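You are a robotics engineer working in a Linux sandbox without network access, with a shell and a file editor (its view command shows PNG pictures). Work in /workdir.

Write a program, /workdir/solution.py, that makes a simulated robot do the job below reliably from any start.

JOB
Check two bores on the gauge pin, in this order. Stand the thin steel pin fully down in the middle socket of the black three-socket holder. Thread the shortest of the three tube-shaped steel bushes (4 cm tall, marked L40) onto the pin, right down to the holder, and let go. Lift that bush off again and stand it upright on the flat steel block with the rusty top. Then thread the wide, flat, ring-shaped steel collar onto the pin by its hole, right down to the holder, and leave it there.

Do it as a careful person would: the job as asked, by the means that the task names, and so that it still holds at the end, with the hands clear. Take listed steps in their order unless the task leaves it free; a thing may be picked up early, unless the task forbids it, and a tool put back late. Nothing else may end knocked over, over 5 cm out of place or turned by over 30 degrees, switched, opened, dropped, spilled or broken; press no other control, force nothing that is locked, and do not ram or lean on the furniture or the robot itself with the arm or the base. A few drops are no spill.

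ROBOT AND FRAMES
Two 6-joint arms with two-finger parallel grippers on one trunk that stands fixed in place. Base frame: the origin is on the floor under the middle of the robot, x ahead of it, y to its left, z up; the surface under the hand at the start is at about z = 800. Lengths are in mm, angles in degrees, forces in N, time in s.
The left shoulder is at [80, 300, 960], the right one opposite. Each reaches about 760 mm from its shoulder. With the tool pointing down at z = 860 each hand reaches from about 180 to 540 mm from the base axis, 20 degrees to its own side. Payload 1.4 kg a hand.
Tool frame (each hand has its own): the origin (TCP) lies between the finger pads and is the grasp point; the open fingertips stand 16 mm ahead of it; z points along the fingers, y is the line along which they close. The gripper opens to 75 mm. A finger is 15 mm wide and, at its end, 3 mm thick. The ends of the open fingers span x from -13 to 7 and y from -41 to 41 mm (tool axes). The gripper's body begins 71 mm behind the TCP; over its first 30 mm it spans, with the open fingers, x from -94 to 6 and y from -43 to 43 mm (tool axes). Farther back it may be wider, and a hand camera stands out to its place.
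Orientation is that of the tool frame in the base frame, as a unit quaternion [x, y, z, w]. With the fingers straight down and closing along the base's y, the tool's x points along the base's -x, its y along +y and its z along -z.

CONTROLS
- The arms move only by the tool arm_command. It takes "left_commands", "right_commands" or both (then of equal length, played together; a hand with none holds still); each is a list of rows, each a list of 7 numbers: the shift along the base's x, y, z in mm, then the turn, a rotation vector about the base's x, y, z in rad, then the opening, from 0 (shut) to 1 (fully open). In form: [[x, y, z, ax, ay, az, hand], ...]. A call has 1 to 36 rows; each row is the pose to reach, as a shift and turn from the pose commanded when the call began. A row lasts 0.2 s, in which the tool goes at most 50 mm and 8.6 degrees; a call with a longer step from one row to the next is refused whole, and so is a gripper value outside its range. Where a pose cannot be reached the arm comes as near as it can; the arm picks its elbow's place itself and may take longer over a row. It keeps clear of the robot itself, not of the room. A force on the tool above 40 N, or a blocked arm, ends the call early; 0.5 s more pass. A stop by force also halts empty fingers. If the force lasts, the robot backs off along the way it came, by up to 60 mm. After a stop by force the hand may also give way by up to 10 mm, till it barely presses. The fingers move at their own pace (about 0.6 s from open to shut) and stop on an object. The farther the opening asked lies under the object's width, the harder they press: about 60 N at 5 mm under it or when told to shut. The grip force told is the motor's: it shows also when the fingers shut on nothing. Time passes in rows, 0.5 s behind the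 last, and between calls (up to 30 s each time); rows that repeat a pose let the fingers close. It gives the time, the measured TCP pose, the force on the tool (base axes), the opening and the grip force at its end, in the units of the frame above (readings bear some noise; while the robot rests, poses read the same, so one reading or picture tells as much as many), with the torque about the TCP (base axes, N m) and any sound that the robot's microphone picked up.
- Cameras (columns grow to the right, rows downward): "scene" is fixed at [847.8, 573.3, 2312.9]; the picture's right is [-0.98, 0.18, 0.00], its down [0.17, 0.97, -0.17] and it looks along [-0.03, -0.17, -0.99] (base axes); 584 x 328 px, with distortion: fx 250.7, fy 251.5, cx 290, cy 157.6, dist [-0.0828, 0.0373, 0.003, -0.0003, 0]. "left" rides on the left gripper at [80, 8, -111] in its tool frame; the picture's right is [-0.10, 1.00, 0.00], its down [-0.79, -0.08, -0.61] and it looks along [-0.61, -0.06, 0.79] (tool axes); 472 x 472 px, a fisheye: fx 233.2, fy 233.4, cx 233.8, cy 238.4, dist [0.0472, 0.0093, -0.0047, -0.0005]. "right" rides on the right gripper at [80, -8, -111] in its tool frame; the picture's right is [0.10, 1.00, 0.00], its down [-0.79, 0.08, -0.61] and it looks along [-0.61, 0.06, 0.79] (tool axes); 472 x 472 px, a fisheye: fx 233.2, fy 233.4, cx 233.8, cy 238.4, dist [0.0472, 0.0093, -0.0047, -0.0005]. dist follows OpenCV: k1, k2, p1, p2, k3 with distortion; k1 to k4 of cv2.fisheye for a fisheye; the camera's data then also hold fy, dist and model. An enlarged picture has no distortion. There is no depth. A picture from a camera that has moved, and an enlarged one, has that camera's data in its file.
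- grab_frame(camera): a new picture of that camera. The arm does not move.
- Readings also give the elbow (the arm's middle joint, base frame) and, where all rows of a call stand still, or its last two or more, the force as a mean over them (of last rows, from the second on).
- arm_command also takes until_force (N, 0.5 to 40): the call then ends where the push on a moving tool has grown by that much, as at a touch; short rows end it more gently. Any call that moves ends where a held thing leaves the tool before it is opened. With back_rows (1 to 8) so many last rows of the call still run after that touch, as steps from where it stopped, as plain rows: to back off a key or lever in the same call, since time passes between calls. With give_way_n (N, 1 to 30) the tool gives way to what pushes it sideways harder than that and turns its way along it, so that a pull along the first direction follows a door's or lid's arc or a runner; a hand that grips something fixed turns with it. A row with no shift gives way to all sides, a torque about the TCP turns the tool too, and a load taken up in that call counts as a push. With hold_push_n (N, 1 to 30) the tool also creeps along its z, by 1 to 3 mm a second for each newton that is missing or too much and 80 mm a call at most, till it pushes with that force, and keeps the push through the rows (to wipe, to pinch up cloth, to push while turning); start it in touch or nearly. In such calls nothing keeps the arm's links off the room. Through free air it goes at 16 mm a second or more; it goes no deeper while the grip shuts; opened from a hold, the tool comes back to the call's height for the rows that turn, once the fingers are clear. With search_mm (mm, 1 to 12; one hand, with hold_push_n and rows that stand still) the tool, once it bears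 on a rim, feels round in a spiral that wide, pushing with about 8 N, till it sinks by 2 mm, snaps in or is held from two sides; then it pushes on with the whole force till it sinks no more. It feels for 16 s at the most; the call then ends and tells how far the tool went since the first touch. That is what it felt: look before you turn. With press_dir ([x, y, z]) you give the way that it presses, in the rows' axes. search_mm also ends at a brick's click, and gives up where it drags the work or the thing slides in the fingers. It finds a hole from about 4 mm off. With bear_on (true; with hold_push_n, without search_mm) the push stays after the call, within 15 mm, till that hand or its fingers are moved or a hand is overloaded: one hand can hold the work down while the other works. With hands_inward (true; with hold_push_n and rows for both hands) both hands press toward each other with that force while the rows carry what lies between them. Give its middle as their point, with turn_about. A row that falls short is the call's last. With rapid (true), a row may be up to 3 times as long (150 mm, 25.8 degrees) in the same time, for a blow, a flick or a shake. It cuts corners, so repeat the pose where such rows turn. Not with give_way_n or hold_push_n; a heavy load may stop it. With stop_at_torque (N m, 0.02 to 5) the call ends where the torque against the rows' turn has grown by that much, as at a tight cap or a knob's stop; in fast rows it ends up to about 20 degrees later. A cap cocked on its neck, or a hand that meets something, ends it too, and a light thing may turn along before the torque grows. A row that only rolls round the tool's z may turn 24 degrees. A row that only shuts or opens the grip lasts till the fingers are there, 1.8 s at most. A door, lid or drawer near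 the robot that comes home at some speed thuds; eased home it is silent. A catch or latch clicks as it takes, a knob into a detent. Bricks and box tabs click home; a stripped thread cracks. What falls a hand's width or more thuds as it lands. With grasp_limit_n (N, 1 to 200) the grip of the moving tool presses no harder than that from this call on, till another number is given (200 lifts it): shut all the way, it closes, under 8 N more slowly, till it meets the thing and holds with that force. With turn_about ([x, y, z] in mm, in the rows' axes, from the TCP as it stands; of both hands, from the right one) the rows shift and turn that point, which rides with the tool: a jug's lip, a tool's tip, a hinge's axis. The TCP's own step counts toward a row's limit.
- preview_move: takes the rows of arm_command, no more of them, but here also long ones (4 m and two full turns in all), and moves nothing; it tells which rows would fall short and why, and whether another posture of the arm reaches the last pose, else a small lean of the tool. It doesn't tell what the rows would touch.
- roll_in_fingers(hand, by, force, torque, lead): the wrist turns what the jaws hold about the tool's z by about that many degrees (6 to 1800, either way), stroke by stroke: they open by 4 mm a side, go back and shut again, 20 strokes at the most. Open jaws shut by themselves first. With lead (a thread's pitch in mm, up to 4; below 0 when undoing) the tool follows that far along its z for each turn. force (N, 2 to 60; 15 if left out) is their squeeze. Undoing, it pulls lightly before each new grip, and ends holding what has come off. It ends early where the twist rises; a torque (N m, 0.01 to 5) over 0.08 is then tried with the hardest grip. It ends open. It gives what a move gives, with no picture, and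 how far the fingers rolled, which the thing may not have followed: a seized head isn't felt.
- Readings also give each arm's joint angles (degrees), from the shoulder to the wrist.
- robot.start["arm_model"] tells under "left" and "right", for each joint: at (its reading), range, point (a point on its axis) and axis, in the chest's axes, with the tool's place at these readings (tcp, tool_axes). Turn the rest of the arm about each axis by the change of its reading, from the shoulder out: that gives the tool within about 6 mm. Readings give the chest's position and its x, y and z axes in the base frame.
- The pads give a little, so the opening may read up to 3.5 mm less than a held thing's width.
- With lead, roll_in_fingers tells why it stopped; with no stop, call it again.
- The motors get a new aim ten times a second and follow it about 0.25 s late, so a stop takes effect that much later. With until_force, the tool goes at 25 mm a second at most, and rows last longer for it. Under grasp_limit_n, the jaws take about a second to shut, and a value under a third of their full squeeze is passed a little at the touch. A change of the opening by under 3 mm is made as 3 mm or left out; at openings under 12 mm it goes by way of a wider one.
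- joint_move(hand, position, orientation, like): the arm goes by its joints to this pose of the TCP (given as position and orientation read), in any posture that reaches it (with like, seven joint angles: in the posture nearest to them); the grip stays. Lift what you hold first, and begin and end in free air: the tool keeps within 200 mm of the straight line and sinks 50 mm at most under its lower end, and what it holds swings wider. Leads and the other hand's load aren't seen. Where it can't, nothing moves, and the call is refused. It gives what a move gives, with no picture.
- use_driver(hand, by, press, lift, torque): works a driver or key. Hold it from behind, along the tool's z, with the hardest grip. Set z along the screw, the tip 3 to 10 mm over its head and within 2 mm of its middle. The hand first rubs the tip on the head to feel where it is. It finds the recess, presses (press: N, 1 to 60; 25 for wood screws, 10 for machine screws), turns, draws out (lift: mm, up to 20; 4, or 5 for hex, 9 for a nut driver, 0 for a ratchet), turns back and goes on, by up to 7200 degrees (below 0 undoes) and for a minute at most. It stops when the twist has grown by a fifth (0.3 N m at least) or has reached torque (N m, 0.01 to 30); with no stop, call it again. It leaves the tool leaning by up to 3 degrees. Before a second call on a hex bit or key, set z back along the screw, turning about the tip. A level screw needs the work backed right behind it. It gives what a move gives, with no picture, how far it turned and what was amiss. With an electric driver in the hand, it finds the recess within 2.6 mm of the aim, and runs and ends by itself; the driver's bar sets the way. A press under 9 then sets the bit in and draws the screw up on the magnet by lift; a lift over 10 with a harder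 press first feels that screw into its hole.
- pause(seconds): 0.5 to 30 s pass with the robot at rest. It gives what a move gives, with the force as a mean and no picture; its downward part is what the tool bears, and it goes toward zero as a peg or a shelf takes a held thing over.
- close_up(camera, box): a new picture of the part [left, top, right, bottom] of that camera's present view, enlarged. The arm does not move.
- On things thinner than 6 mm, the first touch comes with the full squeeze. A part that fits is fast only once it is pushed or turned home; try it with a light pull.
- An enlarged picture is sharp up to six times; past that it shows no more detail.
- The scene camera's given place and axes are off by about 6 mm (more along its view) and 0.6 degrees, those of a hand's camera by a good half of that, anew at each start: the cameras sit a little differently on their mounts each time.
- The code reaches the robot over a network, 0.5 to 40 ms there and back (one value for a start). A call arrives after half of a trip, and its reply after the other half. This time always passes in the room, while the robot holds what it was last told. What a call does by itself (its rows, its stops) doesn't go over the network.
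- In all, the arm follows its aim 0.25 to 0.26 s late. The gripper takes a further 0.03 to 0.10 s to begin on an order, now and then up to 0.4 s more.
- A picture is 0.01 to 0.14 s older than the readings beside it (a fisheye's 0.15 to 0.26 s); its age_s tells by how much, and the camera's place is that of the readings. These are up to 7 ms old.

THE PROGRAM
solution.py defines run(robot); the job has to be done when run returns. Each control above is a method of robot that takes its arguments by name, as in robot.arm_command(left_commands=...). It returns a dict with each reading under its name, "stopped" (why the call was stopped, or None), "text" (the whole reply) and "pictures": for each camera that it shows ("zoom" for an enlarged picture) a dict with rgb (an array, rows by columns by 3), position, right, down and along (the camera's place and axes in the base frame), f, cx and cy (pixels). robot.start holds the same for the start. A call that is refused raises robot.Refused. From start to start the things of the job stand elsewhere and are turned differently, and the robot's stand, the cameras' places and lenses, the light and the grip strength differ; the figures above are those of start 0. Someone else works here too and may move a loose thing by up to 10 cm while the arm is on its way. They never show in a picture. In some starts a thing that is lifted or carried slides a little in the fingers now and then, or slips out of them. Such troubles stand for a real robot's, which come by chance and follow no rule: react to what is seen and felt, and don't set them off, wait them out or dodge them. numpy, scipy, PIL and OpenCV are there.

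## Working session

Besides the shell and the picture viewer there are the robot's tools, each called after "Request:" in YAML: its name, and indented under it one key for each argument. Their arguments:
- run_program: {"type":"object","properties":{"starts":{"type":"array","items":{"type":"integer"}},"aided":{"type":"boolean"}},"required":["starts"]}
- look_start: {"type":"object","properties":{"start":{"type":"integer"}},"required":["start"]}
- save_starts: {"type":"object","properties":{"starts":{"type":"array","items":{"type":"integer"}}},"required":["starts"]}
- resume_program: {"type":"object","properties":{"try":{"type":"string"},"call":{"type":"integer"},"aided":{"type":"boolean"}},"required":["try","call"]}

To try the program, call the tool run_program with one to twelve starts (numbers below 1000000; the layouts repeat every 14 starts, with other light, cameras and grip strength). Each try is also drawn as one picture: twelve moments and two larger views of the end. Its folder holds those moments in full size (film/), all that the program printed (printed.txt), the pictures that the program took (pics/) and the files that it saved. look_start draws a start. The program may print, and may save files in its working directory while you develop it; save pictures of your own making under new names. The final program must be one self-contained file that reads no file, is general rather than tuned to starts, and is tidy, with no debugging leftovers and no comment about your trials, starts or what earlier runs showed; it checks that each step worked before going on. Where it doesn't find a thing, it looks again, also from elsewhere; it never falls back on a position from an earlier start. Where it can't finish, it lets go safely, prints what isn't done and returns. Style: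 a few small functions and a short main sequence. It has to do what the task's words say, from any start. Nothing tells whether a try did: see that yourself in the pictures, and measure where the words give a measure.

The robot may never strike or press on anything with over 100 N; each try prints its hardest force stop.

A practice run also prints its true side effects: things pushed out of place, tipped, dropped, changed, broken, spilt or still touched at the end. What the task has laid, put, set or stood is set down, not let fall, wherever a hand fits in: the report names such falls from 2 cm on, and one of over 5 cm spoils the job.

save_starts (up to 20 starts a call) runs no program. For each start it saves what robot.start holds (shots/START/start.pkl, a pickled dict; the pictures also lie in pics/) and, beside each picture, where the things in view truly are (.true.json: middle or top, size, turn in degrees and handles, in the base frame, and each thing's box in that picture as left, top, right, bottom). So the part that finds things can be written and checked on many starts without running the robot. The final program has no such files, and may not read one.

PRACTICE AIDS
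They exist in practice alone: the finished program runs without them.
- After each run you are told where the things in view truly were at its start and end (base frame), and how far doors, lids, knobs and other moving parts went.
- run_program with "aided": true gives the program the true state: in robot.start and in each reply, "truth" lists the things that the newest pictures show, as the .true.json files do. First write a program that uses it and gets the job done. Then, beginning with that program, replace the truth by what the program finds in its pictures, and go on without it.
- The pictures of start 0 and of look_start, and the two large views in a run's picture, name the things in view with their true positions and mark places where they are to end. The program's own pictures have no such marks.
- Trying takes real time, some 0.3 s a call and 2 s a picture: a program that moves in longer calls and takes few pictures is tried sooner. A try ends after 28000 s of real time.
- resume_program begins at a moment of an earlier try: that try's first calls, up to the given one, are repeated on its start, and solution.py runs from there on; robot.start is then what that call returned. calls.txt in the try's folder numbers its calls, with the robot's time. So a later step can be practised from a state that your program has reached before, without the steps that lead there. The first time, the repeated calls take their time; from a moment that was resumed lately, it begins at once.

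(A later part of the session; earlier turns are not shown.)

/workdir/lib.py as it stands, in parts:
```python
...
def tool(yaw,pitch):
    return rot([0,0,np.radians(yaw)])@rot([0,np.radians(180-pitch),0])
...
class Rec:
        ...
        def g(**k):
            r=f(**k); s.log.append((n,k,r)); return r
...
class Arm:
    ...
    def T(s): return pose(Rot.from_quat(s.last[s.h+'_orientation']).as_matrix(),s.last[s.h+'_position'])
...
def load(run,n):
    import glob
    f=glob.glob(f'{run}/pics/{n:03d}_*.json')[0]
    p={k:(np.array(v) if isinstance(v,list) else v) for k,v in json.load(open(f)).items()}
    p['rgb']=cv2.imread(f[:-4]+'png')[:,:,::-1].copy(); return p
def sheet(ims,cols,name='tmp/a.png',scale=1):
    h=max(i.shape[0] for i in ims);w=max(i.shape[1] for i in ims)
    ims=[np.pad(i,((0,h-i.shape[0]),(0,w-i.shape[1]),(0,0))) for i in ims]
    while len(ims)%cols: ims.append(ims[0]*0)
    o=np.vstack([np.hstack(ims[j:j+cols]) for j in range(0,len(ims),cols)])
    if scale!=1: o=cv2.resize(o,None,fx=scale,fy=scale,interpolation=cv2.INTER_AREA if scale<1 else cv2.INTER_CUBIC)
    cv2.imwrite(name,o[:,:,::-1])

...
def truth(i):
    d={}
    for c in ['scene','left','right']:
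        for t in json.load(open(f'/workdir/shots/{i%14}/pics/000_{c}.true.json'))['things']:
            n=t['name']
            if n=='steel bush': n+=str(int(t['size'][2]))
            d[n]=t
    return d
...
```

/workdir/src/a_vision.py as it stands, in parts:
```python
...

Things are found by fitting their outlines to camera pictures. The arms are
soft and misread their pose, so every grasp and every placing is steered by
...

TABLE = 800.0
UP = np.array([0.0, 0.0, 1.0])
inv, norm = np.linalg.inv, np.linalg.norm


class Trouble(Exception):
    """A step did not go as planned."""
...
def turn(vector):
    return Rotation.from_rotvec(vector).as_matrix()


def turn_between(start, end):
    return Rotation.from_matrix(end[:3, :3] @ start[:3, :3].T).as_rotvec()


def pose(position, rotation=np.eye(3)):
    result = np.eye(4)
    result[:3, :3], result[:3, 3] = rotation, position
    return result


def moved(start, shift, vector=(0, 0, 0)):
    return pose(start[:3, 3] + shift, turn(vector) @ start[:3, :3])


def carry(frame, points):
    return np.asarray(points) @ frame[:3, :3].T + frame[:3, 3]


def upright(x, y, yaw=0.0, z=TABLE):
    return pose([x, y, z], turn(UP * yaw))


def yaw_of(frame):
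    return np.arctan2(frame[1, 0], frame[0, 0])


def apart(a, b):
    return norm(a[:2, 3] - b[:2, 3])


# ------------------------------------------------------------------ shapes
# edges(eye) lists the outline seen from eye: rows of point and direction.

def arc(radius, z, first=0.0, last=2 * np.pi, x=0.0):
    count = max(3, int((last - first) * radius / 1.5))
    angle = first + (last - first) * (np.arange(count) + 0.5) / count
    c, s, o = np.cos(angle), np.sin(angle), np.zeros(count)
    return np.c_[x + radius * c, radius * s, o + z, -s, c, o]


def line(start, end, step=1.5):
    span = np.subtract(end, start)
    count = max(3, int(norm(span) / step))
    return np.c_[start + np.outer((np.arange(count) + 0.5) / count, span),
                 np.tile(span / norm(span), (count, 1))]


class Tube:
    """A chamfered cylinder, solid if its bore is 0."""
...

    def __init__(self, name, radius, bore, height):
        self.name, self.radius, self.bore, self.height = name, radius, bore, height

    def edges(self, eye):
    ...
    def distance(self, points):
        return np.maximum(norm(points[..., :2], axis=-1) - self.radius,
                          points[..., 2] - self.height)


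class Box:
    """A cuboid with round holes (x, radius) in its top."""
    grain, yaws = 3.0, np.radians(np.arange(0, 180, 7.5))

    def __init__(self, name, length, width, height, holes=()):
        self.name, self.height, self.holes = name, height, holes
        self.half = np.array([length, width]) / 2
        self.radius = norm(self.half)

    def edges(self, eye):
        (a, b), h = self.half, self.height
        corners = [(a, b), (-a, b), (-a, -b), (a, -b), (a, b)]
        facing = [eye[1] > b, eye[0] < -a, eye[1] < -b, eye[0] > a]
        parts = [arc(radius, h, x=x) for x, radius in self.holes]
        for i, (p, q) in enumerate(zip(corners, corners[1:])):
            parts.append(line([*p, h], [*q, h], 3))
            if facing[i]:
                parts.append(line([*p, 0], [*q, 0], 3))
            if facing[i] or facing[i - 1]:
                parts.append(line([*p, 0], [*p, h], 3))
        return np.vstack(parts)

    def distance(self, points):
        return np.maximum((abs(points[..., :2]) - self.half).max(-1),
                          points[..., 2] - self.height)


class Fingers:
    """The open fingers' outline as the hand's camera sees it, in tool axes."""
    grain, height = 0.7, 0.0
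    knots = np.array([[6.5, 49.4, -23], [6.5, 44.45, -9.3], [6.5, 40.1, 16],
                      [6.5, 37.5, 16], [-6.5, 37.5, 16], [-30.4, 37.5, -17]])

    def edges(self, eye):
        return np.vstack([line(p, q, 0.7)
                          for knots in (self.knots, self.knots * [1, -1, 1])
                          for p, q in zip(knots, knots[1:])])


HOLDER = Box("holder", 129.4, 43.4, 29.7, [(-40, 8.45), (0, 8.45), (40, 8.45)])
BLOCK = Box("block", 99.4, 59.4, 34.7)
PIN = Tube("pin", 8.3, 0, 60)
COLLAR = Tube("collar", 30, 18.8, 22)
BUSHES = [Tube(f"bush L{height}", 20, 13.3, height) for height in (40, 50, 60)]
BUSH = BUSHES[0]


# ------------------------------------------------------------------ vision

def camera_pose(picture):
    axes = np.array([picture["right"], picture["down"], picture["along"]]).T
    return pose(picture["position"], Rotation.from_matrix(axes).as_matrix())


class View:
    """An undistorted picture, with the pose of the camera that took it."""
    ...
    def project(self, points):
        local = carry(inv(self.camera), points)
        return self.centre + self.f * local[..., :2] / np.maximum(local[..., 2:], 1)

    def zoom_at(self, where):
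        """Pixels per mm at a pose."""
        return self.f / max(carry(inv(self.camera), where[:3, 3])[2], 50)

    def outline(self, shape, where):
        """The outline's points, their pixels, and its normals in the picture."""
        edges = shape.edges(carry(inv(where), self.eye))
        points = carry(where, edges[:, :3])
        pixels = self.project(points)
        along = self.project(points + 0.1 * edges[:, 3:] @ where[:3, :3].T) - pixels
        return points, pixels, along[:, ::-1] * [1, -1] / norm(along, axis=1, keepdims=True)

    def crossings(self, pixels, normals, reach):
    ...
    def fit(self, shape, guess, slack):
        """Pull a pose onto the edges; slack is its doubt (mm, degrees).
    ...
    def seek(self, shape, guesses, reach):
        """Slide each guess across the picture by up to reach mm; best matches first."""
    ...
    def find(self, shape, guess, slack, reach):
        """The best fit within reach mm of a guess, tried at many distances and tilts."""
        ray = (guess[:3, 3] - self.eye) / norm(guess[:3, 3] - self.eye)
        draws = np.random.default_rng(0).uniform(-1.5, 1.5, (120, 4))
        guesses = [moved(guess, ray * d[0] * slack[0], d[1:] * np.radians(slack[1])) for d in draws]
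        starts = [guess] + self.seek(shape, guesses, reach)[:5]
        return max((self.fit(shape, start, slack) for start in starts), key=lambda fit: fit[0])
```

```bash
cd /workdir; python - <<'E'
s=open('src/a_vision.py').read()
def rep(a,b):
    global s
    assert a in s,a
    s=s.replace(a,b)
rep('''# edges(eye) lists the outline seen from eye: rows of point and direction.
''','''# edges(eye) lists the outline seen from eye: a point and a direction per mm.
# tone is the colour about the top against the table's, with its tolerance
# (logarithms of brightness, red over green, green over blue).

DARK = ((-1.0, 0.02, 0.0), (0.6, 0.08, 0.1))
RUSTY = ((-0.2, 0.2, 0.06), (0.6, 0.14, 0.1))
STEEL = ((-0.4, 0.02, 0.02), (1.0, 0.08, 0.1))
BRIGHT = ((-0.1, 0.0, 0.0), (0.7, 0.08, 0.1))

''')
rep("count = max(3, int((last - first) * radius / 1.5))","count = int((last - first) * radius) + 1")
rep("def line(start, end, step=1.5):","def line(start, end):")
rep("count = max(3, int(norm(span) / step))","count = int(norm(span)) + 1")
rep('''    def __init__(self, name, radius, bore, height):
        self.name, self.radius, self.bore, self.height = name, radius, bore, height
''','''    def __init__(self, name, tone, radius, bore, height):
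        self.name, self.tone = name, tone
        self.radius, self.bore, self.height = radius, bore, height
''')
rep("grain, yaws = 3.0, np.radians(np.arange(0, 180, 7.5))","grain, yaws = 2.0, np.radians(np.arange(0, 180, 4))")
rep('''name, length, width, height, holes=()):
        self.name, self.height, self.holes = name, height, holes''','''name, tone, length, width, height, holes=()):
        self.name, self.tone, self.height, self.holes = name, tone, height, holes''')
s=s.replace("], 3))","]))").replace("line(p, q, 0.7)","line(p, q)").replace("grain, height = 0.7, 0.0","grain = 0.7")
rep('Box("holder", ','Box("holder", DARK, ');rep('Box("block", ','Box("block", RUSTY, ')
rep('Tube("pin", ','Tube("pin", BRIGHT, ');rep('Tube("collar", ','Tube("collar", STEEL, ');rep('{height}", 20','{height}", STEEL, 20')
rep('''        return points, pixels, along[:, ::-1] * [1, -1] / norm(along, axis=1, keepdims=True)
''','''        length = norm(along, axis=1) + 1e-9
        spaced = np.diff(np.cumsum(length) // (0.1 * shape.grain * self.zoom_at(where)), prepend=-1) > 0
        return points[spaced], pixels[spaced], (along[:, ::-1] * [1, -1] / length[:, None])[spaced]
''')
s+='''
    def suits(self, shape, spots):
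        """How well (0 to 1) the colours would suit a thing standing at each spot."""
        size = int(25 * self.zoom_at(pose(SPOTS.mean(0))))
        soft = np.log(cv2.blur(self.rgb, (size, size)) + 1)
        table, tops = (cv2.remap(soft, np.float32([self.project(points)]), None,
                                 cv2.INTER_LINEAR, borderValue=(np.nan,) * 3)[0]
                       for points in (SPOTS, spots + UP * shape.height))
        red, green, blue = (tops - np.nanmedian(table, axis=0)).T
        misfit = (np.c_[green, red - green, green - blue] - shape.tone[0]) / shape.tone[1]
        return np.nan_to_num(np.exp(-0.5 * (misfit ** 4).sum(1)))

    def scan(self, shape, slack):
        """Places on the table where a thing of this shape may stand, with their scores."""
        spots = SPOTS[self.suits(shape, SPOTS) > 0.5]
        cells = np.unique(np.round(spots[:, :2] / 50) * 50, axis=0)
        guesses = [upright(x, y, yaw) for x, y in cells for yaw in shape.yaws]
        fits = []
        for guess in self.seek(shape, guesses, 35) if guesses else []:
            ray = guess[:3, 3] - self.eye
            guess = moved(guess, ray * (TABLE - guess[2, 3]) / ray[2])
            if len(fits) < 12 and sum(apart(guess, where) < 15 for _, where in fits) < 2:
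                fits.append(self.fit(shape, guess, slack))
        return [(quality * self.suits(shape, where[None, :3, 3])[0], where) for quality, where in fits]
'''
rep('''UP = np.array([0.0, 0.0, 1.0])
''','''UP = np.array([0.0, 0.0, 1.0])
SPOTS = np.array([[x, y, TABLE] for x in range(280, 730, 15) for y in range(-405, 410, 15)])
''')
open('src/a_vision.py','w').write(s)
E
cat > tmp/t8.py <<'E'
import sys,time; sys.path.insert(0,'/workdir'); sys.path.insert(0,'/workdir/src')
import lib,pickle
from a_vision import *
S=pickle.load(open('tmp/scenes.pkl','rb'))
names={'holder':'pin holder','block':'flat steel block','pin':'gauge pin','collar':'steel collar','bush L40':'steel bush40','bush L50':'steel bush50','bush L60':'steel bush60','stub':'flanged stub'}
STUB=Tube('stub',STEEL,37,0,12)
for s,p in S.items():
    v=View(p,camera_pose(p)); T=lib.truth(s); t=time.time(); o_=''
    for sh in (HOLDER,BLOCK,COLLAR,BUSH,PIN,STUB):
        r=sorted(v.scan(sh,(10,2)),key=lambda f:-f[0])
        def who(o):
            n=min((n for n in T if 'centre' in T[n]),key=lambda n:norm(o[:2,3]-T[n]['centre'][:2])); d=o[:2,3]-T[n]['centre'][:2]
            return (n if norm(d)<45 else '-')
        good=[q for q,o in r if who(o)==names[sh.name]]+[0]; bad=[(q,who(o)) for q,o in r if who(o)!=names[sh.name]]+[(0,'')]
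        o_+='| %s %.2f (%.2f %-4s) '%(sh.name[:4],good[0],bad[0][0],bad[0][1][-4:])
    print('%2d'%s,o_,round(time.time()-t,1))
E
python tmp/t8.py
```

```text
14 | hold 0.88 (0.59 -   ) | bloc 0.83 (0.08 eter) | coll 0.72 (0.37 stub) | bush 0.79 (0.67 sh50) | pin 0.70 (0.46 stub) | stub 0.72 (0.34 llar)  12.8
16 | hold 0.90 (0.65  key) | bloc 0.80 (0.29 itch) | coll 0.70 (0.34 stub) | bush 0.71 (0.65 sh50) | pin 0.75 (0.25 rush) | stub 0.79 (0.36 llar)  12.2
18 | hold 0.91 (0.54 -   ) | bloc 0.91 (0.04 -   ) | coll 0.71 (0.39 sh40) | bush 0.81 (0.75 sh50) | pin 0.79 (0.44 -   ) | stub 0.67 (0.28 llar)  11.5
19 | hold 0.88 (0.62  key) | bloc 0.91 (0.29 -   ) | coll 0.74 (0.33 stub) | bush 0.69 (0.62 sh60) | pin 0.69 (0.40  key) | stub 0.67 (0.30 -   )  8.2
21 | hold 0.84 (0.53 -   ) | bloc 0.96 (0.10 eter) | coll 0.64 (0.31 stub) | bush 0.64 (0.65 sh60) | pin 0.65 (0.44  key) | stub 0.65 (0.26 llar)  7.4
22 | hold 0.81 (0.32 -   ) | bloc 0.93 (0.19 -   ) | coll 0.89 (0.37 -   ) | bush 0.34 (0.49 -   ) | pin 0.64 (0.46 -   ) | stub 0.00 (0.85 -   )  6.2
24 | hold 0.79 (0.42 sh60) | bloc 0.68 (0.10 -   ) | coll 0.67 (0.26 lder) | bush 0.68 (0.64 stub) | pin 0.43 (0.52 -   ) | stub 0.61 (0.33 -   )  7.3
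25 | hold 0.86 (0.63  key) | bloc 0.83 (0.14 -   ) | coll 0.75 (0.30 stub) | bush 0.60 (0.55 stub) | pin 0.63 (0.53 -   ) | stub 0.56 (0.25 llar)  11.8
26 | hold 0.89 (0.53 -   ) | bloc 0.81 (0.05 eter) | coll 0.71 (0.28 stub) | bush 0.78 (0.72 sh50) | pin 0.75 (0.48 stub) | stub 0.71 (0.36 llar)  11.7
 1 | hold 0.88 (0.61  key) | bloc 0.81 (0.12 -   ) | coll 0.69 (0.34 sh40) | bush 0.76 (0.61 sh50) | pin 0.69 (0.35  key) | stub 0.64 (0.26 -   )  7.2
 3 | hold 0.90 (0.43 eter) | bloc 0.79 (0.08 lder) | coll 0.76 (0.36 -   ) | bush 0.79 (0.71 sh50) | pin 0.77 (0.40 -   ) | stub 0.00 (0.69 -   )  9.3
 4 | hold 0.80 (0.54 -   ) | bloc 0.84 (0.16 -   ) | coll 0.74 (0.29 stub) | bush 0.68 (0.55 sh60) | pin 0.64 (0.47  key) | stub 0.66 (0.32 llar)  11.8
 5 | hold 0.84 (0.36  key) | bloc 0.91 (0.25 -   ) | coll 0.78 (0.39 stub) | bush 0.34 (0.51 stub) | pin 0.00 (0.38  key) | stub 0.82 (0.21 -   )  9.8
```

```bash
cd /workdir; cat > tmp/t9.py <<'E'
import sys,time; sys.path.insert(0,'/workdir'); sys.path.insert(0,'/workdir/src')
import lib,pickle
from a_vision import *
S=pickle.load(open('tmp/scenes.pkl','rb')); ims=[]
for s in (5,22):
    p=S[s]; v=View(p,camera_pose(p)); T=lib.truth(s); print(v.noise,p['f'])
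    h=T['pin holder']['centre']; q,O=v.find(HOLDER,upright(h[0],h[1],np.pi/2),(10,2),40); off=O[:3,3]-[h[0],h[1],800]; print(off)
    for n,sh in (('steel bush40',BUSH),('gauge pin',PIN)):
        c=np.array(T[n]['centre'])+off; g=upright(*c[:2]); q,O=v.fit(sh,g,(10,2)); print(q,O[:3,3]-g[:3,3],v.suits(sh,g[None,:3,3]),[(round(q,2),(o[:3,3]-g[:3,3]).round()) for q,o in v.scan(sh,(10,2)) if apart(o,g)<30])
        u,w=v.project(c).astype(int); im=cv2.resize(p['rgb'][w-40:w+40,u-40:u+40],None,fx=5,fy=5,interpolation=cv2.INTER_CUBIC); ims.append(im.copy())
        for a,b in (v.outline(sh,O)[1]-[u-40,w-40]+.5)*5: cv2.circle(im,(int(a),int(b)),1,(0,255,0),-1)
        ims.append(im)
lib.sheet(ims,4)
E
python tmp/t9.py
```

```text
1.3029299 1386.8
[22.21 -8.23 20.82]
0.6137559948235327 [  1.79  -4.89 -21.94] [0.68] [(np.float64(0.34), array([  2.,  -5., -22.])), (np.float64(0.34), array([  2.,  -5., -22.]))]
0.5409957602966864 [0.37 0.06 2.25] [1.] []
1.0861456 1272.8
[ 1.44 -1.44 17.64]
0.5546232773347484 [-0.25 -1.57  1.78] [0.67] [(np.float64(0.34), array([  1.,  -4., -28.])), (np.float64(0.34), array([  1.,  -4., -28.]))]
0.6445687511831008 [ 2.67 -1.73  2.39] [1.] [(np.float64(0.64), array([ 3., -2.,  3.])), (np.float64(0.28), array([  1., -12.,  -0.]))]
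```

View /workdir/tmp/a.png

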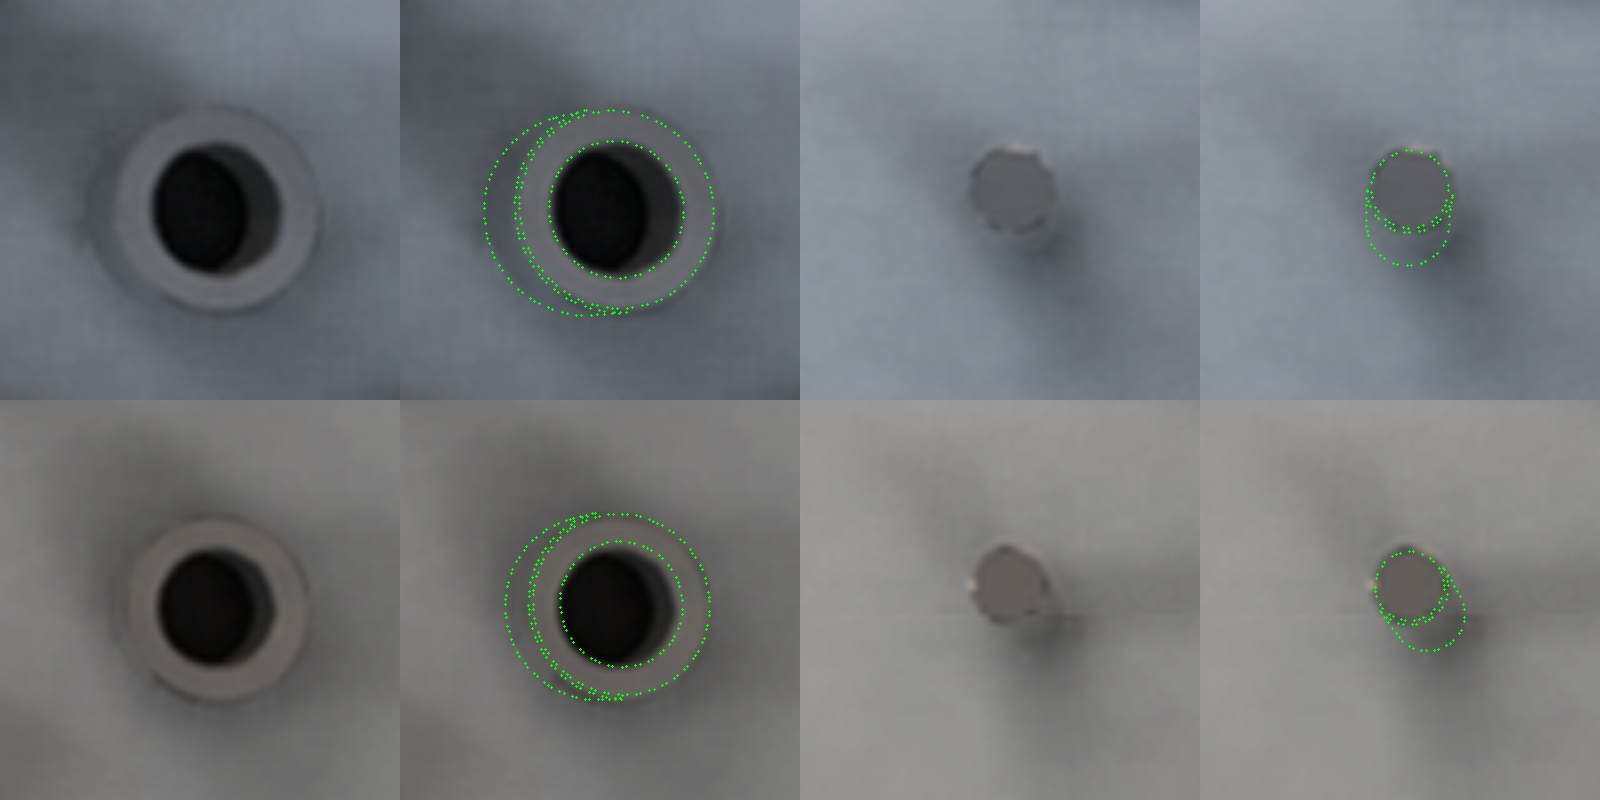

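```bash
cd /workdir; sed -i 's/STEEL = ((-0.4, 0.02, 0.02), (1.0, 0.08, 0.1))/STEEL = ((-0.6, 0.03, 0.02), (1.5, 0.1, 0.1))/; s/len(fits) < 12/len(fits) < 30/; s/np.arange(0, 180, 4))/np.arange(0, 180, 6))/' src/a_vision.py
cat >> src/a_vision.py <<'E'


def scene_view(robot):
    """The whole work area from the fixed camera, stitched from enlarged pictures."""
    whole = robot.start["pictures"]["scene"]
    camera, frame = camera_pose(whole), np.array(whole["rgb"].shape[1::-1])
    pixels = View(whole, camera).project(np.vstack([SPOTS, SPOTS + 70 * UP]))
    size = frame * np.clip(whole["f"] / 1500, 1 / 6, 1)
    low = np.clip(pixels.min(0) - 3, 0, frame - size)
    high = np.clip(pixels.max(0) + 3 - size, low, frame - size)
    columns, rows = map(np.linspace, low, high, np.ceil((high - low) / (size - 4)).astype(int) + 1)
    tiles = [zoom(robot, "scene", (u, v), (u, v) + size) for u in columns for v in rows]
    f = tiles[0]["f"]
    shifts = [-np.array([tile["cx"], tile["cy"]]) * f / tile["f"] for tile in tiles]
    corner = np.min(shifts, axis=0)
    rgb = np.zeros((*(np.ptp(shifts, axis=0) + frame).astype(int)[::-1], 3), np.uint8)
    for tile, shift in zip(tiles, shifts):
        cv2.warpAffine(tile["rgb"], np.c_[np.eye(2) * f / tile["f"], shift - corner],
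                       rgb.shape[1::-1], rgb, borderMode=cv2.BORDER_TRANSPARENT)
    return View({"rgb": rgb, "f": f, "cx": -corner[0], "cy": -corner[1]}, camera)


def zoom(robot, camera, low, high):
    box = [round(float(edge)) for edge in (*low, *high)]
    return robot.close_up(camera=camera, box=box)["pictures"]["zoom"]
E
cat > src/b_arm.py <<'E'


# -------------------------------------------------------------------- arms

def tool_axes(yaw, pitch):
    """Fingers down, leaning outward by pitch, heading along yaw (degrees)."""
    return Rotation.from_euler("yz", [180 - pitch, yaw], degrees=True).as_matrix()


def hand_points(gap):
    """Points on the fingers (gap mm apart), the body and the camera, in tool axes."""
    y = gap / 2
    rims = [[(6.5, y + 22, -50), (6.5, y + 7, -9), (6.5, y + 3, 16), (-6.5, y + 3, 16),
             (-36, y + 12, -25), (-90, y + 22, -45), (-94, 0, -71)],
            [(6.5, y, 16), (-6.5, y, 16), (-36, y, -25), (-90, y, -45)],
            [(60, 28, -95), (100, 28, -95), (100, 0, -95)],
            [(100, 28, -95), (100, 28, -130), (100, 0, -130)]]
    points = np.vstack([line(p, q)[::4, :3] for rim in rims for p, q in zip(rim, rim[1:])])
    return np.vstack([points, points * [1, -1, 1]])


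class Chain:
    """An arm's kinematics, for many poses at once."""

    def __init__(self, start, side):
        model, chest = start["arm_model"][side], np.array(start["chest position"])
        self.free = np.ptp(model["range"], axis=1) > 0
        self.home, self.limits = (np.radians(model[key])[self.free] for key in ("at", "range"))
        self.points = np.array(model["point"])[self.free] + chest
        self.axes = np.array(model["axis"])[self.free]
        self.tool = pose(model["tcp"] + chest, np.transpose(model["tool_axes"]))

    def forward(self, joints):
        """Tool positions, rotations and Jacobians (a radian counts as 200 mm)."""
        rotation, shift = np.tile(np.eye(3), (len(joints), 1, 1)), np.zeros((len(joints), 3))
        axes, points = [], []
        for axis, point, angles in zip(self.axes, self.points, (joints - self.home).T):
            axes.append(rotation @ axis)
            points.append(rotation @ point + shift)
            rotation = rotation @ turn(np.outer(angles, axis))
            shift = points[-1] - rotation @ point
        tip = rotation @ self.tool[:3, 3] + shift
        jacobian = np.dstack([np.c_[np.cross(a, tip - p), 200 * a] for a, p in zip(axes, points)])
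        return tip, rotation @ self.tool[:3, :3], jacobian

    def strain(self, positions, rotations):
        """A cost per pose: near 0 if it is easy to reach, large if out of reach."""
        joints = np.tile(self.home, (len(positions), 1))
        for _ in range(25):
            tip, rotation, jacobian = self.forward(joints)
            twist = Rotation.from_matrix(rotations @ rotation.swapaxes(1, 2)).as_rotvec()
            miss, back = np.c_[positions - tip, 200 * twist], jacobian.swapaxes(1, 2)
            step = np.linalg.solve(back @ jacobian + 100 * np.eye(6), back @ miss[..., None])[..., 0]
            step /= np.maximum(1, abs(step).max(1, keepdims=True) / 0.4)
            joints = np.clip(joints + step, *self.limits.T)
        room = np.degrees(abs(joints[..., None] - self.limits).min(2))
        wanted = np.array([10, 10, 60, 10, 20, 10])
        return 2 * norm(miss, axis=1) + 8 * (np.maximum(0, 1 - room / wanted) ** 2).sum(1)


class Arm:
    """An arm whose pose is its reading, corrected by what its camera last saw."""

    def __init__(self, robot, side):
        self.robot, self.side, self.reply = robot, side, robot.start
        self.sign = 1 if side == "left" else -1
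        self.chain, self.lens = Chain(robot.start, side), robot.start["pictures"][side]
        self.offset, self.lean = np.zeros(3), np.eye(3)
        self.mount = inv(self.pose) @ camera_pose(self.lens)
        self.gap, self.held, self.grip = 75, None, None

    def read(self, name):
        return np.array(self.reply[f"{self.side}_{name}"])

    @property
    def pose(self):
        rotation = Rotation.from_quat(self.read("orientation")).as_matrix()
        return pose(self.read("position") + self.offset, self.lean @ rotation)

    def correct(self, seen, true):
        """Take in that what was seen at one pose truly is at another."""
        fix, before = true @ inv(seen), self.pose[:3, 3]
        self.offset = self.offset + carry(fix, before) - before
        self.lean = fix[:3, :3] @ self.lean

    def strain(self, goals):
        return self.chain.strain(goals[:, :3, 3] - self.offset, self.lean.T @ goals[:, :3, :3])

    def follow(self, *goals, step=40):
        """Move along straight lines through the goals, by up to step mm a row."""
        start, rows = self.pose, [np.zeros(6)]
        for goal in goals:
            last, end = rows[-1], np.r_[goal[:3, 3] - start[:3, 3], turn_between(start, goal)]
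            count = int(max(norm((end - last)[:3]) / step, norm((end - last)[3:]) / 0.12)) + 1
            rows += list(np.linspace(last, end, count + 1)[1:])
        commands = [[*map(float, row), self.gap / 75] for row in rows[1:]]
        self.reply = self.robot.arm_command(**{f"{self.side}_commands": commands})
        if self.reply["stopped"]:
            raise Trouble(f"the {self.side} arm was stopped: {self.reply['stopped']}")

    def reach(self, goal, step=15):
        """Move to a goal and make up for the lag of the soft joints."""
        for _ in range(3):
            self.follow(goal, step=step)
            if norm(goal[:3, 3] - self.pose[:3, 3]) < 1.5:
                break

    def settle(self, goal):
        """Come down on a goal always from the same side, so that friction repeats."""
        joints = np.radians(self.read("joint angles"))[self.chain.free]
        swing = self.chain.forward(joints[None])[2][0] @ np.radians([0.6, -1.6, -1.2, -1.2, 1, 1])
        self.follow(moved(goal, swing[:3], swing[3:] / 200), goal, step=6)

    def jaws(self, gap):
        self.gap = gap
        self.follow(self.pose)

    def aloft(self, goal, grip=None):
        """The pose above a goal in which hand and load clear everything on the table."""
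        points = hand_points(75) if grip is None else np.vstack([hand_points(75), grip[:3, 3]])
        return moved(goal, UP * max(0, SAFE - carry(goal, points)[:, 2].min()))

    def travel(self, goal):
        self.follow(self.aloft(self.pose, self.grip), self.aloft(goal, self.grip))

    def park(self):
        self.travel(pose([230, 400 * self.sign, 960], tool_axes(30 * self.sign, 0)))

    def view(self, points, margin):
        """An enlarged picture of the points and of margin mm around them."""
        camera = self.pose @ self.mount
        local = carry(inv(camera), points)
        aside = norm(local[:, :2], axis=1, keepdims=True) + 1e-6
        pixels = self.lens["f"] * np.arctan2(aside, local[:, 2:]) * local[:, :2] / aside
        pixels += [self.lens["cx"], self.lens["cy"]]
        half = np.ptp(pixels, axis=0).max() / 2 + self.lens["f"] * margin / norm(local, axis=1).mean()
        half = np.clip(half, 40, 130)
        middle = np.clip((pixels.min(0) + pixels.max(0)) / 2, half + 10, len(self.lens["rgb"]) - half - 10)
        return View(zoom(self.robot, self.side, middle - half, middle + half), camera)

    def calibrate(self):
        """Find how the camera truly sits on the hand, from the fingers in its picture."""
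        view = self.view(carry(self.pose, Fingers().edges(None)[:, :3]), 3)
        quality, fingers = view.find(Fingers(), self.pose, (5, 0.5), 8)
        if quality > FOUND:
            self.mount = inv(fingers) @ view.camera
E
cat > src/c_job.py <<'E'


# --------------------------------------------------------------- the bench

class Bench:
    """Where the things are, and the two arms."""

    def __init__(self, robot):
        self.robot = robot
        self.arms = [Arm(robot, "left"), Arm(robot, "right")]
        self.places, self.others, self.misses, self.seats = {}, [], [], {}

    def where(self, shape):
        if shape not in self.seats:
            return self.places[shape]
        base, height = self.seats[shape]
        return moved(self.places[base], UP * height)

    def obstacles(self, but):
        return self.others + [(shape, self.where(shape))
                              for shape in {*self.places, *self.seats} - {but}]

    def views(self):
        """The fixed camera's view, then the hands' views from place after place."""
        yield scene_view(self.robot), (10, 2)
        for arm in self.arms:
            for x, y in ((380, 240), (470, 220), (470, 50), (380, 30)):
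                arm.travel(pose([x, y * arm.sign, 1000], tool_axes(-10 * arm.sign, 10)))
                yield arm.view([[x - 120, y * arm.sign, TABLE], [x + 160, y * arm.sign, TABLE]], 20), (15, 4)
            arm.park()

    def survey(self, *wanted):
        """Find the things on the table anew, looking on until the wanted ones are there."""
        for arm in self.arms:
            arm.park()
        finds = []
        for view, slack in self.views():
            for shape in {HOLDER, BLOCK, STUB, PIN, BUSH, COLLAR} - {*self.seats}:
                for score, where in view.scan(shape, slack):
                    score -= 0.15 * sum(s is shape and apart(where, w) < 35 for s, w in self.misses)
                    if score > 0.5:
                        finds.append((score - norm(where[:2, 3]) / 4000, shape, where))
            self.sort_out(finds)
            if all(shape in self.places or shape in self.seats for shape in wanted):
                return
        raise Trouble("not found: " + ", ".join(s.name for s in wanted if s not in self.places))

    def sort_out(self, finds):
        """Give each shape its best find; further bushes count as obstacles."""
        self.places, self.others = {}, []
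        for _, shape, where in sorted(finds, key=lambda find: -find[0]):
            where = upright(*where[:2, 3], yaw_of(where))
            taken = any(other.distance(carry(inv(at), where[:3, 3])) < 12
                        for other, at in [*self.places.items(), *self.others])
            if not taken and shape not in self.places:
                self.places[shape] = where
            elif not taken and shape is BUSH:
                self.others.append((BUSHES[-1], where))

    def best_pose(self, arm, shape, where, grip):
        """The cost and the hand's pose that best hold a thing at a place, turning it freely."""
        heading = np.arctan2(*(where[:2, 3] - arm.chain.points[0, :2])[::-1])
        asides = np.radians(np.arange(-70, 71, 10))
        spins = heading + asides - yaw_of(inv(grip)) + np.pi
        goals = np.array([moved(pose(where[:3, 3]), 0, UP * spin) @ inv(grip) for spin in spins])
        cost = arm.strain(goals) + 2 * asides ** 2
        points = np.array([carry(goal, hand_points(gap_for(shape))) for goal in goals])
        for other, at in self.obstacles(shape):
            cost += 10 * np.exp(-other.distance(carry(inv(at), points)).min(1) / 5)
        return cost.min(), goals[cost.argmin()]

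    def plan(self, shape, target):
        """The arm and the grip that best serve both to pick a thing and to put it."""
        options = []
        for arm in self.arms:
            for pitch in range(0, 51, 5):
                grip = inv(pose(UP * GRIP_HEIGHT[shape], tool_axes(0, pitch)))
                costs = [self.best_pose(arm, shape, where, grip)[0]
                         for where in (self.where(shape), target)]
                options.append((sum(costs) + pitch / 20, arm, grip))
                note("option", arm.side, pitch, np.round(costs, 1), quiet=True)
        cost, arm, grip = min(options, key=lambda option: option[0])
        note("plan", shape.name, arm.side, round(cost, 1), "pitch", np.degrees(np.arccos(-grip[2, 2])).round())
        return arm, grip

    def spot(self, arm, shape):
        """A first look at a thing after travelling there."""
        where = self.where(shape)
        view = arm.view(middle(shape, where), shape.radius + 55)
        quality, seen = view.find(shape, where, (10, 4), 55)
        note("spot", shape.name, quality, view=view, fits=[(shape, seen)], diff=(where, seen))
        if quality < FOUND:
            self.misses.append((shape, where))
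            raise Trouble(f"the {shape.name} is not where it was")
        arm.correct(seen, stood(shape, where, seen))

    def look(self, arm, shape):
        """Correct the arm's pose by a thing close by, and its grip by the thing it holds."""
        things = [(shape, self.where(shape))] + [(arm.held, arm.pose @ arm.grip)] * bool(arm.held)
        view = arm.view(np.vstack([carry(where, s.edges(300 * UP + 50)[:, :3]) for s, where in things]), 8)
        seen = [track(view, s, where) for s, where in things]
        note("look", view=view, fits=[(s, w) for (s, _), w in zip(things, seen)], diffs=[(a[1], b) for a, b in zip(things, seen)])
        if arm.held:
            arm.grip = inv(arm.pose) @ seen[1]
        arm.correct(seen[0], stood(shape, things[0][1], seen[0]))


def middle(shape, where):
    return carry(where, [UP * shape.height / 2])


def gap_for(shape):
    return min(75, 2 * shape.radius + 24)


def righted(frame):
    """A pose stood upright the shortest way."""
    return moved(frame, 0, Rotation.align_vectors([UP], [frame[:3, 2]])[0].as_rotvec())


def stood(shape, where, seen):
    """A thing's place, with a round thing turned as it was seen."""
    return pose(where[:3, 3], righted(seen)[:3, :3]) if isinstance(shape, Tube) else where


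def track(view, shape, guess):
    quality, seen = view.find(shape, guess, (3, 2), 10)
    note("  track", shape.name, quality)
    if quality < FOUND:
        raise Trouble(f"lost sight of the {shape.name}")
    return seen


def tilt(frame):
    return np.degrees(np.arccos(min(1, frame[2, 2])))


# ---------------------------------------------------------------- handling

def pick(bench, arm, shape, grip):
    _, goal = bench.best_pose(arm, shape, bench.where(shape), grip)
    arm.gap = gap_for(shape)
    arm.travel(goal)
    bench.spot(arm, shape)
    _, goal = bench.best_pose(arm, shape, bench.where(shape), grip)
    arm.reach(moved(goal, UP * (shape.height - GRIP_HEIGHT[shape] + 28)))
    bench.look(arm, shape)
    for _ in range(3):
        arm.reach(goal)
        bench.look(arm, shape)
        note("grasp error", arm.pose[:3, 3] - goal[:3, 3])
        if norm(arm.pose[:3, 3] - goal[:3, 3]) < 2.5:
            break
    else:
        raise Trouble(f"the fingers don't get round the {shape.name}")
    arm.grip = inv(arm.pose) @ bench.where(shape)
    arm.jaws(0)
    arm.held = shape
    note("width", arm.read("gripper_width"))
    if abs(arm.read("gripper_width") - 2 * shape.radius + 1) > 3:
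        raise Trouble(f"missed the {shape.name}")
    bench.seats.pop(shape, None)
    bench.places.pop(shape, None)


def hand_pose_for(arm, foot):
    """The hand's pose that puts the held thing upright with its foot at a point."""
    return pose(foot, righted(arm.pose @ arm.grip)[:3, :3]) @ inv(arm.grip)


def align(bench, arm, base, height, within, lean):
    """Hover the held thing upright over the middle of a base, within so many mm and degrees."""
    foot = bench.where(base)[:3, 3] + UP * height
    for _ in range(8):
        arm.settle(hand_pose_for(arm, foot))
        bench.look(arm, base)
        now = arm.pose @ arm.grip
        note("align", now[:3, 3] - foot, np.degrees(now[:2, 2]))
        if apart(now, pose(foot)) < within and tilt(now) < lean and abs(now[2, 3] - foot[2]) < 2:
            return
    raise Trouble(f"can't line up the {arm.held.name}")
E
python - <<'E'
s=open('/workdir/src/a_vision.py').read()
s=s.replace('''BUSH = BUSHES[0]
''','''BUSH = BUSHES[0]
STUB = Tube("stub's flange", STEEL, 37, 0, 12)
GRIP_HEIGHT = {PIN: 52, BUSH: 28, COLLAR: 21}
''').replace('''TABLE = 800.0
''','''TABLE = 800.0
SAFE = TABLE + 95  # clears all that stands on the table
FOUND = 0.4  # share of an outline that must lie on edges
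''')
open('/workdir/src/a_vision.py','w').write(s)
E
cat > dev.py <<'E'
"""development harness: loads src/*.py into one namespace with a note() logger"""
import sys,time,pickle,glob,numpy as np,cv2
np.set_printoptions(precision=2, suppress=True, linewidth=200)
NS={}; SHOTS=[]; STATE={'n':0,'clock':0}
def fmt(a): return '%.2f'%a if isinstance(a,(float,np.floating)) else str(a)
def note(*a,quiet=False,view=None,fits=(),diff=None,diffs=()):
    if quiet: return
    out=[fmt(x) for x in a]
    for w,s in list(diffs)+([diff] if diff else []):
        out.append('d%s r%s'%((s[:3,3]-w[:3,3]).round(1),np.degrees(NS['turn_between'](w,s)).round(1)))
    if view is not None:
        im=view.rgb.astype(np.uint8).copy()
        for sh,w in fits:
            for u,v in view.outline(sh,w)[1]:
                if abs(u)+abs(v)<1e4: cv2.circle(im,(int(u*8),int(v*8)),6,(0,255,0),-1,cv2.LINE_AA,3)
        cv2.putText(im,'%d %s'%(STATE['n'],' '.join(out[:3]))[:40],(4,14),0,.5,(255,255,0)); cv2.imwrite('v%03d.jpg'%STATE['n'],im[:,:,::-1])
        SHOTS.append((STATE['n'],view.rgb.astype(np.uint8),view.camera,view.f,view.centre,[(sh.name,w) for sh,w in fits],[w for w,_ in list(diffs)+([diff] if diff else [])]))
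    print('[%d %.0fs]'%(STATE['n'],STATE['clock']),*out)
def load(extra=''):
    src=''.join(open(f).read() for f in sorted(glob.glob('/workdir/src/[a-z]_*.py')))+extra
    NS.clear(); NS['note']=note; exec(compile(src,'job','exec'),NS); return NS
class Rec:
    def __init__(s,robot):
        s.r=robot; s.start=robot.start; s.log=[('start',{},robot.start)]; s.Refused=robot.Refused; STATE['n']=0; SHOTS.clear()
    def __getattr__(s,n):
        f=getattr(s.r,n)
        def g(**k):
            r=f(**k); STATE['n']+=1; STATE['clock']=r.get('clock',STATE['clock'])
            s.log.append((n,k,{a:b for a,b in r.items() if a!='pictures' or k.get('camera')=='scene'})); return r
        return g
    def save(s):
        pickle.dump(s.log,open('log.pkl','wb')); pickle.dump(SHOTS,open('shots.pkl','wb'))
E
cat > solution.py <<'E'
import sys; sys.path.insert(0,'/workdir')
import dev,time
globals().update(dev.load())
def run(robot):
    R=dev.Rec(robot); t=time.time()
    try:
        b=Bench(R)
        for a in b.arms: a.park(); a.calibrate()
        b.survey(HOLDER,PIN); print({s.name:w[:2,3] for s,w in b.places.items()},[w[:2,3] for _,w in b.others],time.time()-t)
        seat=moved(b.where(HOLDER),UP*6)
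        arm,grip=b.plan(PIN,seat)
        arm.travel(b.best_pose(arm,PIN,seat,grip)[1]); b.spot(arm,HOLDER)
        pick(b,arm,PIN,grip)
        arm.travel(b.best_pose(arm,PIN,seat,arm.grip)[1]); b.spot(arm,HOLDER)
        try: align(b,arm,HOLDER,34,.01,1)
        except Trouble: pass
        for i in range(5):
            arm.follow(moved(arm.pose,-UP*6),step=2); b.look(arm,HOLDER); now=arm.pose@arm.grip
            note('down',now[:3,3]-seat[:3,3],np.degrees(now[:2,2]),arm.read('force'))
            if now[2,3]>828 and i>0: break
    finally: R.save(); print(time.time()-t)
E
```

```text
(no output)
```

Request:
run_program:
  starts: [30]

```text
start 30: the program crashed; ended at 32 s after 19 calls; force stops 0; side effects: none; picture: runs/012_start30/film.png
truly, at the start (base frame, mm): gauge pin middle [447.0, 123.0, 830.0], turned -3.0 degrees; middle pin socket top [380.0, 11.0, 806.0], turned -90.0 degrees; steel bush middle [545.0, -68.0, 820.0], turned -77.0 degrees; front middle pallet nest top [1423.0, 815.0, 820.0], turned -90.0 degrees; flat steel block middle [485.0, 27.0, 817.0], turned -74.0 degrees; steel collar middle [395.0, -267.0, 811.0], turned -177.0 degrees; steel bush middle [565.0, -294.0, 830.0], turned -84.0 degrees; flanged stub middle [565.0, 181.0, 822.0], turned -90.0 degrees; steel bush middle [600.0, -214.0, 825.0], turned -92.0 degrees; field meter middle [600.0, -424.0, 821.0], turned -90.0 degrees; pin holder middle [380.0, 11.0, 815.0], turned -90.0 degrees; wire brush middle [690.0, -309.0, 820.0], turned -88.0 degrees; grease tin middle [690.0, -114.0, 817.0], turned -90.0 degrees; demagnetiser switch middle [739.0, -394.0, 836.0], turned to -22.0 degrees (shut -22.0, open 22.0); tare key middle [653.0,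 -1.0, 850.0], slid to -0.0 (shut 0.0, open 2.0); height gauge middle [540.0, -720.0, 1047.0], turned -90.0 degrees
truly, at the end (base frame, mm): gauge pin middle [447.0, 123.0, 830.0], turned -3.0 degrees; middle pin socket top [380.0, 11.0, 806.0], turned -90.0 degrees; steel bush middle [545.0, -68.0, 820.0], turned -77.0 degrees; front middle pallet nest top [1423.0, 815.0, 820.0], turned -90.0 degrees; flat steel block middle [485.0, 27.0, 817.0], turned -74.0 degrees; steel collar middle [395.0, -267.0, 811.0], turned -177.0 degrees; pin holder middle [380.0, 11.0, 815.0], turned -90.0 degrees; flanged stub middle [565.0, 181.0, 822.0], turned -90.0 degrees; tare key middle [653.0, -1.0, 850.0], slid to -0.0 (shut 0.0, open 2.0); field meter on key middle [549.0, -462.0, 841.0], slid to -0.0 (shut 0.0, open 2.0); grease tin middle [690.0, -114.0, 817.0], turned -90.0 degrees; parts scale middle [783.0, 71.0, 834.0], turned -90.0 degrees; steel bush middle [565.0, -294.0, 830.0], turned -84.0 degrees; steel bush middle [600.0, -214.0, 825.0], turned -92.0 degrees; field meter middle [600.0, -424.0, 821.0], turned -90.0 degrees; gauge zero button middle [481.0, -702.0, 1093.0], slid to -0.0 (shut 0.0, open 4.0)
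truly, parts that move: demagnetiser switch turns from -22 (shut) to 22 (open) degrees: -22 at the start, -22 to -22 on the way, -22 at the end; tare key slides from 0 (shut) to 2 (open) mm: -0 at the start, -0 to -0 on the way, -0 at the end; field meter on key slides from 0 (shut) to 2 (open) mm: -0 at the start, -0 to -0 on the way, -0 at the end; gauge zero button slides from 0 (shut) to 4 (open) mm: -0 at the start, -0 to -0 on the way, -0 at the end
{'holder': array([365.  ,  18.34]), 'block': array([470.44,  33.87]), 'pin': array([431.02, 127.8 ]), 'bush L40': array([527.52, -68.91]), 'collar': array([ 378.02, -260.95]), "stub's flange": array([550.43, 187.53])} [array([ 582.3 , -218.03]), array([ 545.22, -307.05])] 35.98189687728882
[12 7s] plan pin left 1.10 pitch 0.00
[14 26s] spot holder 0.92 d[ 6.4 -0.2 -0.6] r[ 0.5  5.2 -2.1]
[16 29s] spot pin 0.68 d[ 0.8 -0.9  3.2] r[-2.  -1.  -3.6]
71.526611328125
Traceback (most recent call last):
  File "solution.py", line 13, in run
    pick(b,arm,PIN,grip)
    ~~~~^^^^^^^^^^^^^^^^
  File "job", line 616, in pick
  File "job", line 568, in look
ValueError: matmul: Input operand 1 does not have enough dimensions (has 0, gufunc core with signature (n?,k),(k,m?)->(n?,m?) requires 1)
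```

```bash
cd /workdir; python - <<'E'
s=open('src/c_job.py').read()
s=s.replace('''        things = [(shape, self.where(shape))] + [(arm.held, arm.pose @ arm.grip)] * bool(arm.held)
''','''        things = [(shape, self.where(shape))]
        if arm.held:
            things.append((arm.held, arm.pose @ arm.grip))
''').replace('''    note("  track", shape.name, quality)
''','''    note("  track", shape.name, quality, quiet=True)
''').replace('''        note("look", view=view,''','''        note("look", np.array([view.fit(s, w, (.1, .1))[0] for (s, _), w in zip(things, seen)]), view=view,''')
open('src/c_job.py','w').write(s)
E
```

```text
(no output)
```

Request:
run_program:
  starts: [30]

```text
start 30: the program ran to its end; ended at 70 s after 51 calls; force stops 0; side effects: pin is still touched; picture: runs/013_start30/film.png
truly, at the start (base frame, mm): gauge pin middle [447.0, 123.0, 830.0], turned -3.0 degrees; middle pin socket top [380.0, 11.0, 806.0], turned -90.0 degrees; steel bush middle [545.0, -68.0, 820.0], turned -77.0 degrees; front middle pallet nest top [1423.0, 815.0, 820.0], turned -90.0 degrees; flat steel block middle [485.0, 27.0, 817.0], turned -74.0 degrees; steel collar middle [395.0, -267.0, 811.0], turned -177.0 degrees; steel bush middle [565.0, -294.0, 830.0], turned -84.0 degrees; flanged stub middle [565.0, 181.0, 822.0], turned -90.0 degrees; steel bush middle [600.0, -214.0, 825.0], turned -92.0 degrees; field meter middle [600.0, -424.0, 821.0], turned -90.0 degrees; pin holder middle [380.0, 11.0, 815.0], turned -90.0 degrees; wire brush middle [690.0, -309.0, 820.0], turned -88.0 degrees; grease tin middle [690.0, -114.0, 817.0], turned -90.0 degrees; demagnetiser switch middle [739.0, -394.0, 836.0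], turned to -22.0 degrees (shut -22.0, open 22.0); tare key middle [653.0, -1.0, 850.0], slid to -0.0 (shut 0.0, open 2.0); height gauge middle [540.0, -720.0, 1047.0], turned -90.0 degrees
truly, at the end (base frame, mm): gauge pin middle [381.0, 12.0, 860.0], turned -3.0 degrees; middle pin socket top [380.0, 11.0, 806.0], turned -90.0 degrees; steel bush middle [545.0, -68.0, 820.0], turned -77.0 degrees; front middle pallet nest top [1423.0, 815.0, 820.0], turned -90.0 degrees; flat steel block middle [485.0, 27.0, 817.0], turned -74.0 degrees; steel collar middle [395.0, -267.0, 811.0], turned -177.0 degrees; pin holder middle [380.0, 11.0, 815.0], turned -90.0 degrees; flanged stub middle [565.0, 181.0, 822.0], turned -90.0 degrees; tare key middle [653.0, -1.0, 850.0], slid to -0.0 (shut 0.0, open 2.0); steel bush middle [600.0, -214.0, 825.0], turned -92.0 degrees; grease tin middle [690.0, -114.0, 817.0], turned -90.0 degrees; field meter on key middle [549.0, -462.0, 841.0], slid to -0.0 (shut 0.0, open 2.0); steel bush middle [565.0, -294.0, 830.0], turned -84.0 degrees; field meter middle [600.0, -424.0, 821.0], turned -90.0 degrees; parts scale middle [783.0, 71.0, 834.0], turned -90.0 degrees; gauge zero button middle [481.0, -702.0, 1093.0], slid to -0.0 (shut 0.0, open 4.0)
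truly, parts that move: demagnetiser switch turns from -22 (shut) to 22 (open) degrees: -22 at the start, -22 to -22 on the way, -22 at the end; tare key slides from 0 (shut) to 2 (open) mm: -0 at the start, -0 to -0 on the way, -0 at the end; field meter on key slides from 0 (shut) to 2 (open) mm: -0 at the start, -0 to -0 on the way, -0 at the end; gauge zero button slides from 0 (shut) to 4 (open) mm: -0 at the start, -0 to -0 on the way, -0 at the end
{'holder': array([364.99,  18.32]), 'block': array([470.47,  33.96]), 'pin': array([430.97, 127.74]), 'bush L40': array([527.52, -68.89]), 'collar': array([ 378.1 , -260.77]), "stub's flange": array([550.43, 187.59])} [array([ 582.29, -218.03]), array([ 545.24, -307.03])] 32.39307951927185
[12 7s] plan pin left 1.10 pitch 0.00
[14 24s] spot holder 0.92 d[ 7.3  1.  -1. ] r[ 0.3  5.  -2.1]
[16 26s] spot pin 0.72 d[ 1.1 -1.   4. ] r[-2.  -0.9  5.2]
[20 29s] look [0.92] d[ 0.5 -1.8  0.1] r[ 0.  -0.5 -0. ]
[24 32s] look [0.89] d[-1.1 -1.8 -2.2] r[ 0.5  0.6 -3. ]
[24 32s] grasp error [0.83 1.73 4.67]
[28 35s] look [0.89] d[-0.5 -0.1  0.4] r[-0.1  0.1 -3. ]
[28 35s] grasp error [ 1.83 -0.68 -0.79]
[29 36s] width 15.8
[31 38s] spot holder 0.89 d[ 2.2 -4.   0.8] r[-0.1 -0.9  1. ]
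[33 44s] look [0.81 0.73] d[ 2.3  5.8 -2.8] r[ 0.8  1.3 -0.3] d[ 1.4 -0.4 -0.3] r[-0.3 -0.5 -2.2]
[33 44s] align [ 3.34 -8.87 15.86] [-4.06  1.73]
[35 47s] look [0.77 0.76] d[-1.3  0.2  0.7] r[-0.2  0.4  0.4] d[-0.1  0.1  0.2] r[-0. -0.  0.]
[35 47s] align [ 0.66 -1.61 -2.02] [-0.38  0.05]
[37 50s] look [0.78 0.76] d[0.5 0.1 0.7] r[ 0.1 -0.1  0. ] d[-0.  0.  0.] r[0. 0. 0.]
[37 50s] align [-0.16 -0.18 -0.21] [-0.01  0.09]
[39 53s] look [0.77 0.74] d[-0.8  0.2 -0.1] r[ 0.   0.1 -0.1] d[-0.6  0.3  0.1] r[ 0.2  0.5 -0.8]
[39 53s] align [-1.38  0.66 -2.12] [ 0.83 -0.42]
[41 56s] look [0.77 0.76] d[ 0.4 -0.1 -0.7] r[ 0.  -0.1 -0. ] d[ 0.7 -0.3 -0.1] r[-0.2 -0.6  0. ]
[41 56s] align [ 1.4  -0.12  1.58] [-0.56  0.36]
[43 59s] look [0.78 0.76] d[-1.2  0.9 -0.7] r[0.2 0.4 0. ] d[0. 0. 0.] r[ 0. -0. -0.]
[43 59s] align [0.39 0.4  1.84] [-0.24  0.05]
[45 62s] look [0.77 0.76] d[ 2.1 -1.2  1.4] r[-0.4 -0.4 -0. ] d[-0.   0.   0.1] r[-0. -0. -0.]
[45 62s] align [-0.19  0.49 -0.98] [ 0.22 -0.18]
[47 65s] look [0.77 0.76] d[-0.2 -0.1  0.2] r[-0.1  0.1  0. ] d[ 0. -0. -0.] r[-0.  0.  0.]
[47 65s] align [-0.32  0.82 -0.65] [ 0.04 -0.09]
[49 68s] look [0.77 0.75] d[-0.1 -0.8 -0.7] r[-0.1 -0.1 -0. ] d[ 0.1  0.  -0. ] r[ 0. -0. -0.]
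[49 68s] down [-0.44  0.79 25.88] [ 0.03 -0.18] [ 3.8 -3.9  3. ]
[51 70s] look [0.77 0.75] d[ 0.   0.1 -0.3] r[ 0.1 -0.1 -0. ] d[-0. -0.  0.] r[-0. -0. -0.]
[51 70s] down [-0.47  0.79 25.89] [-0.14 -0.04] [ 5.9 -4.   5.8]
165.03225803375244
```

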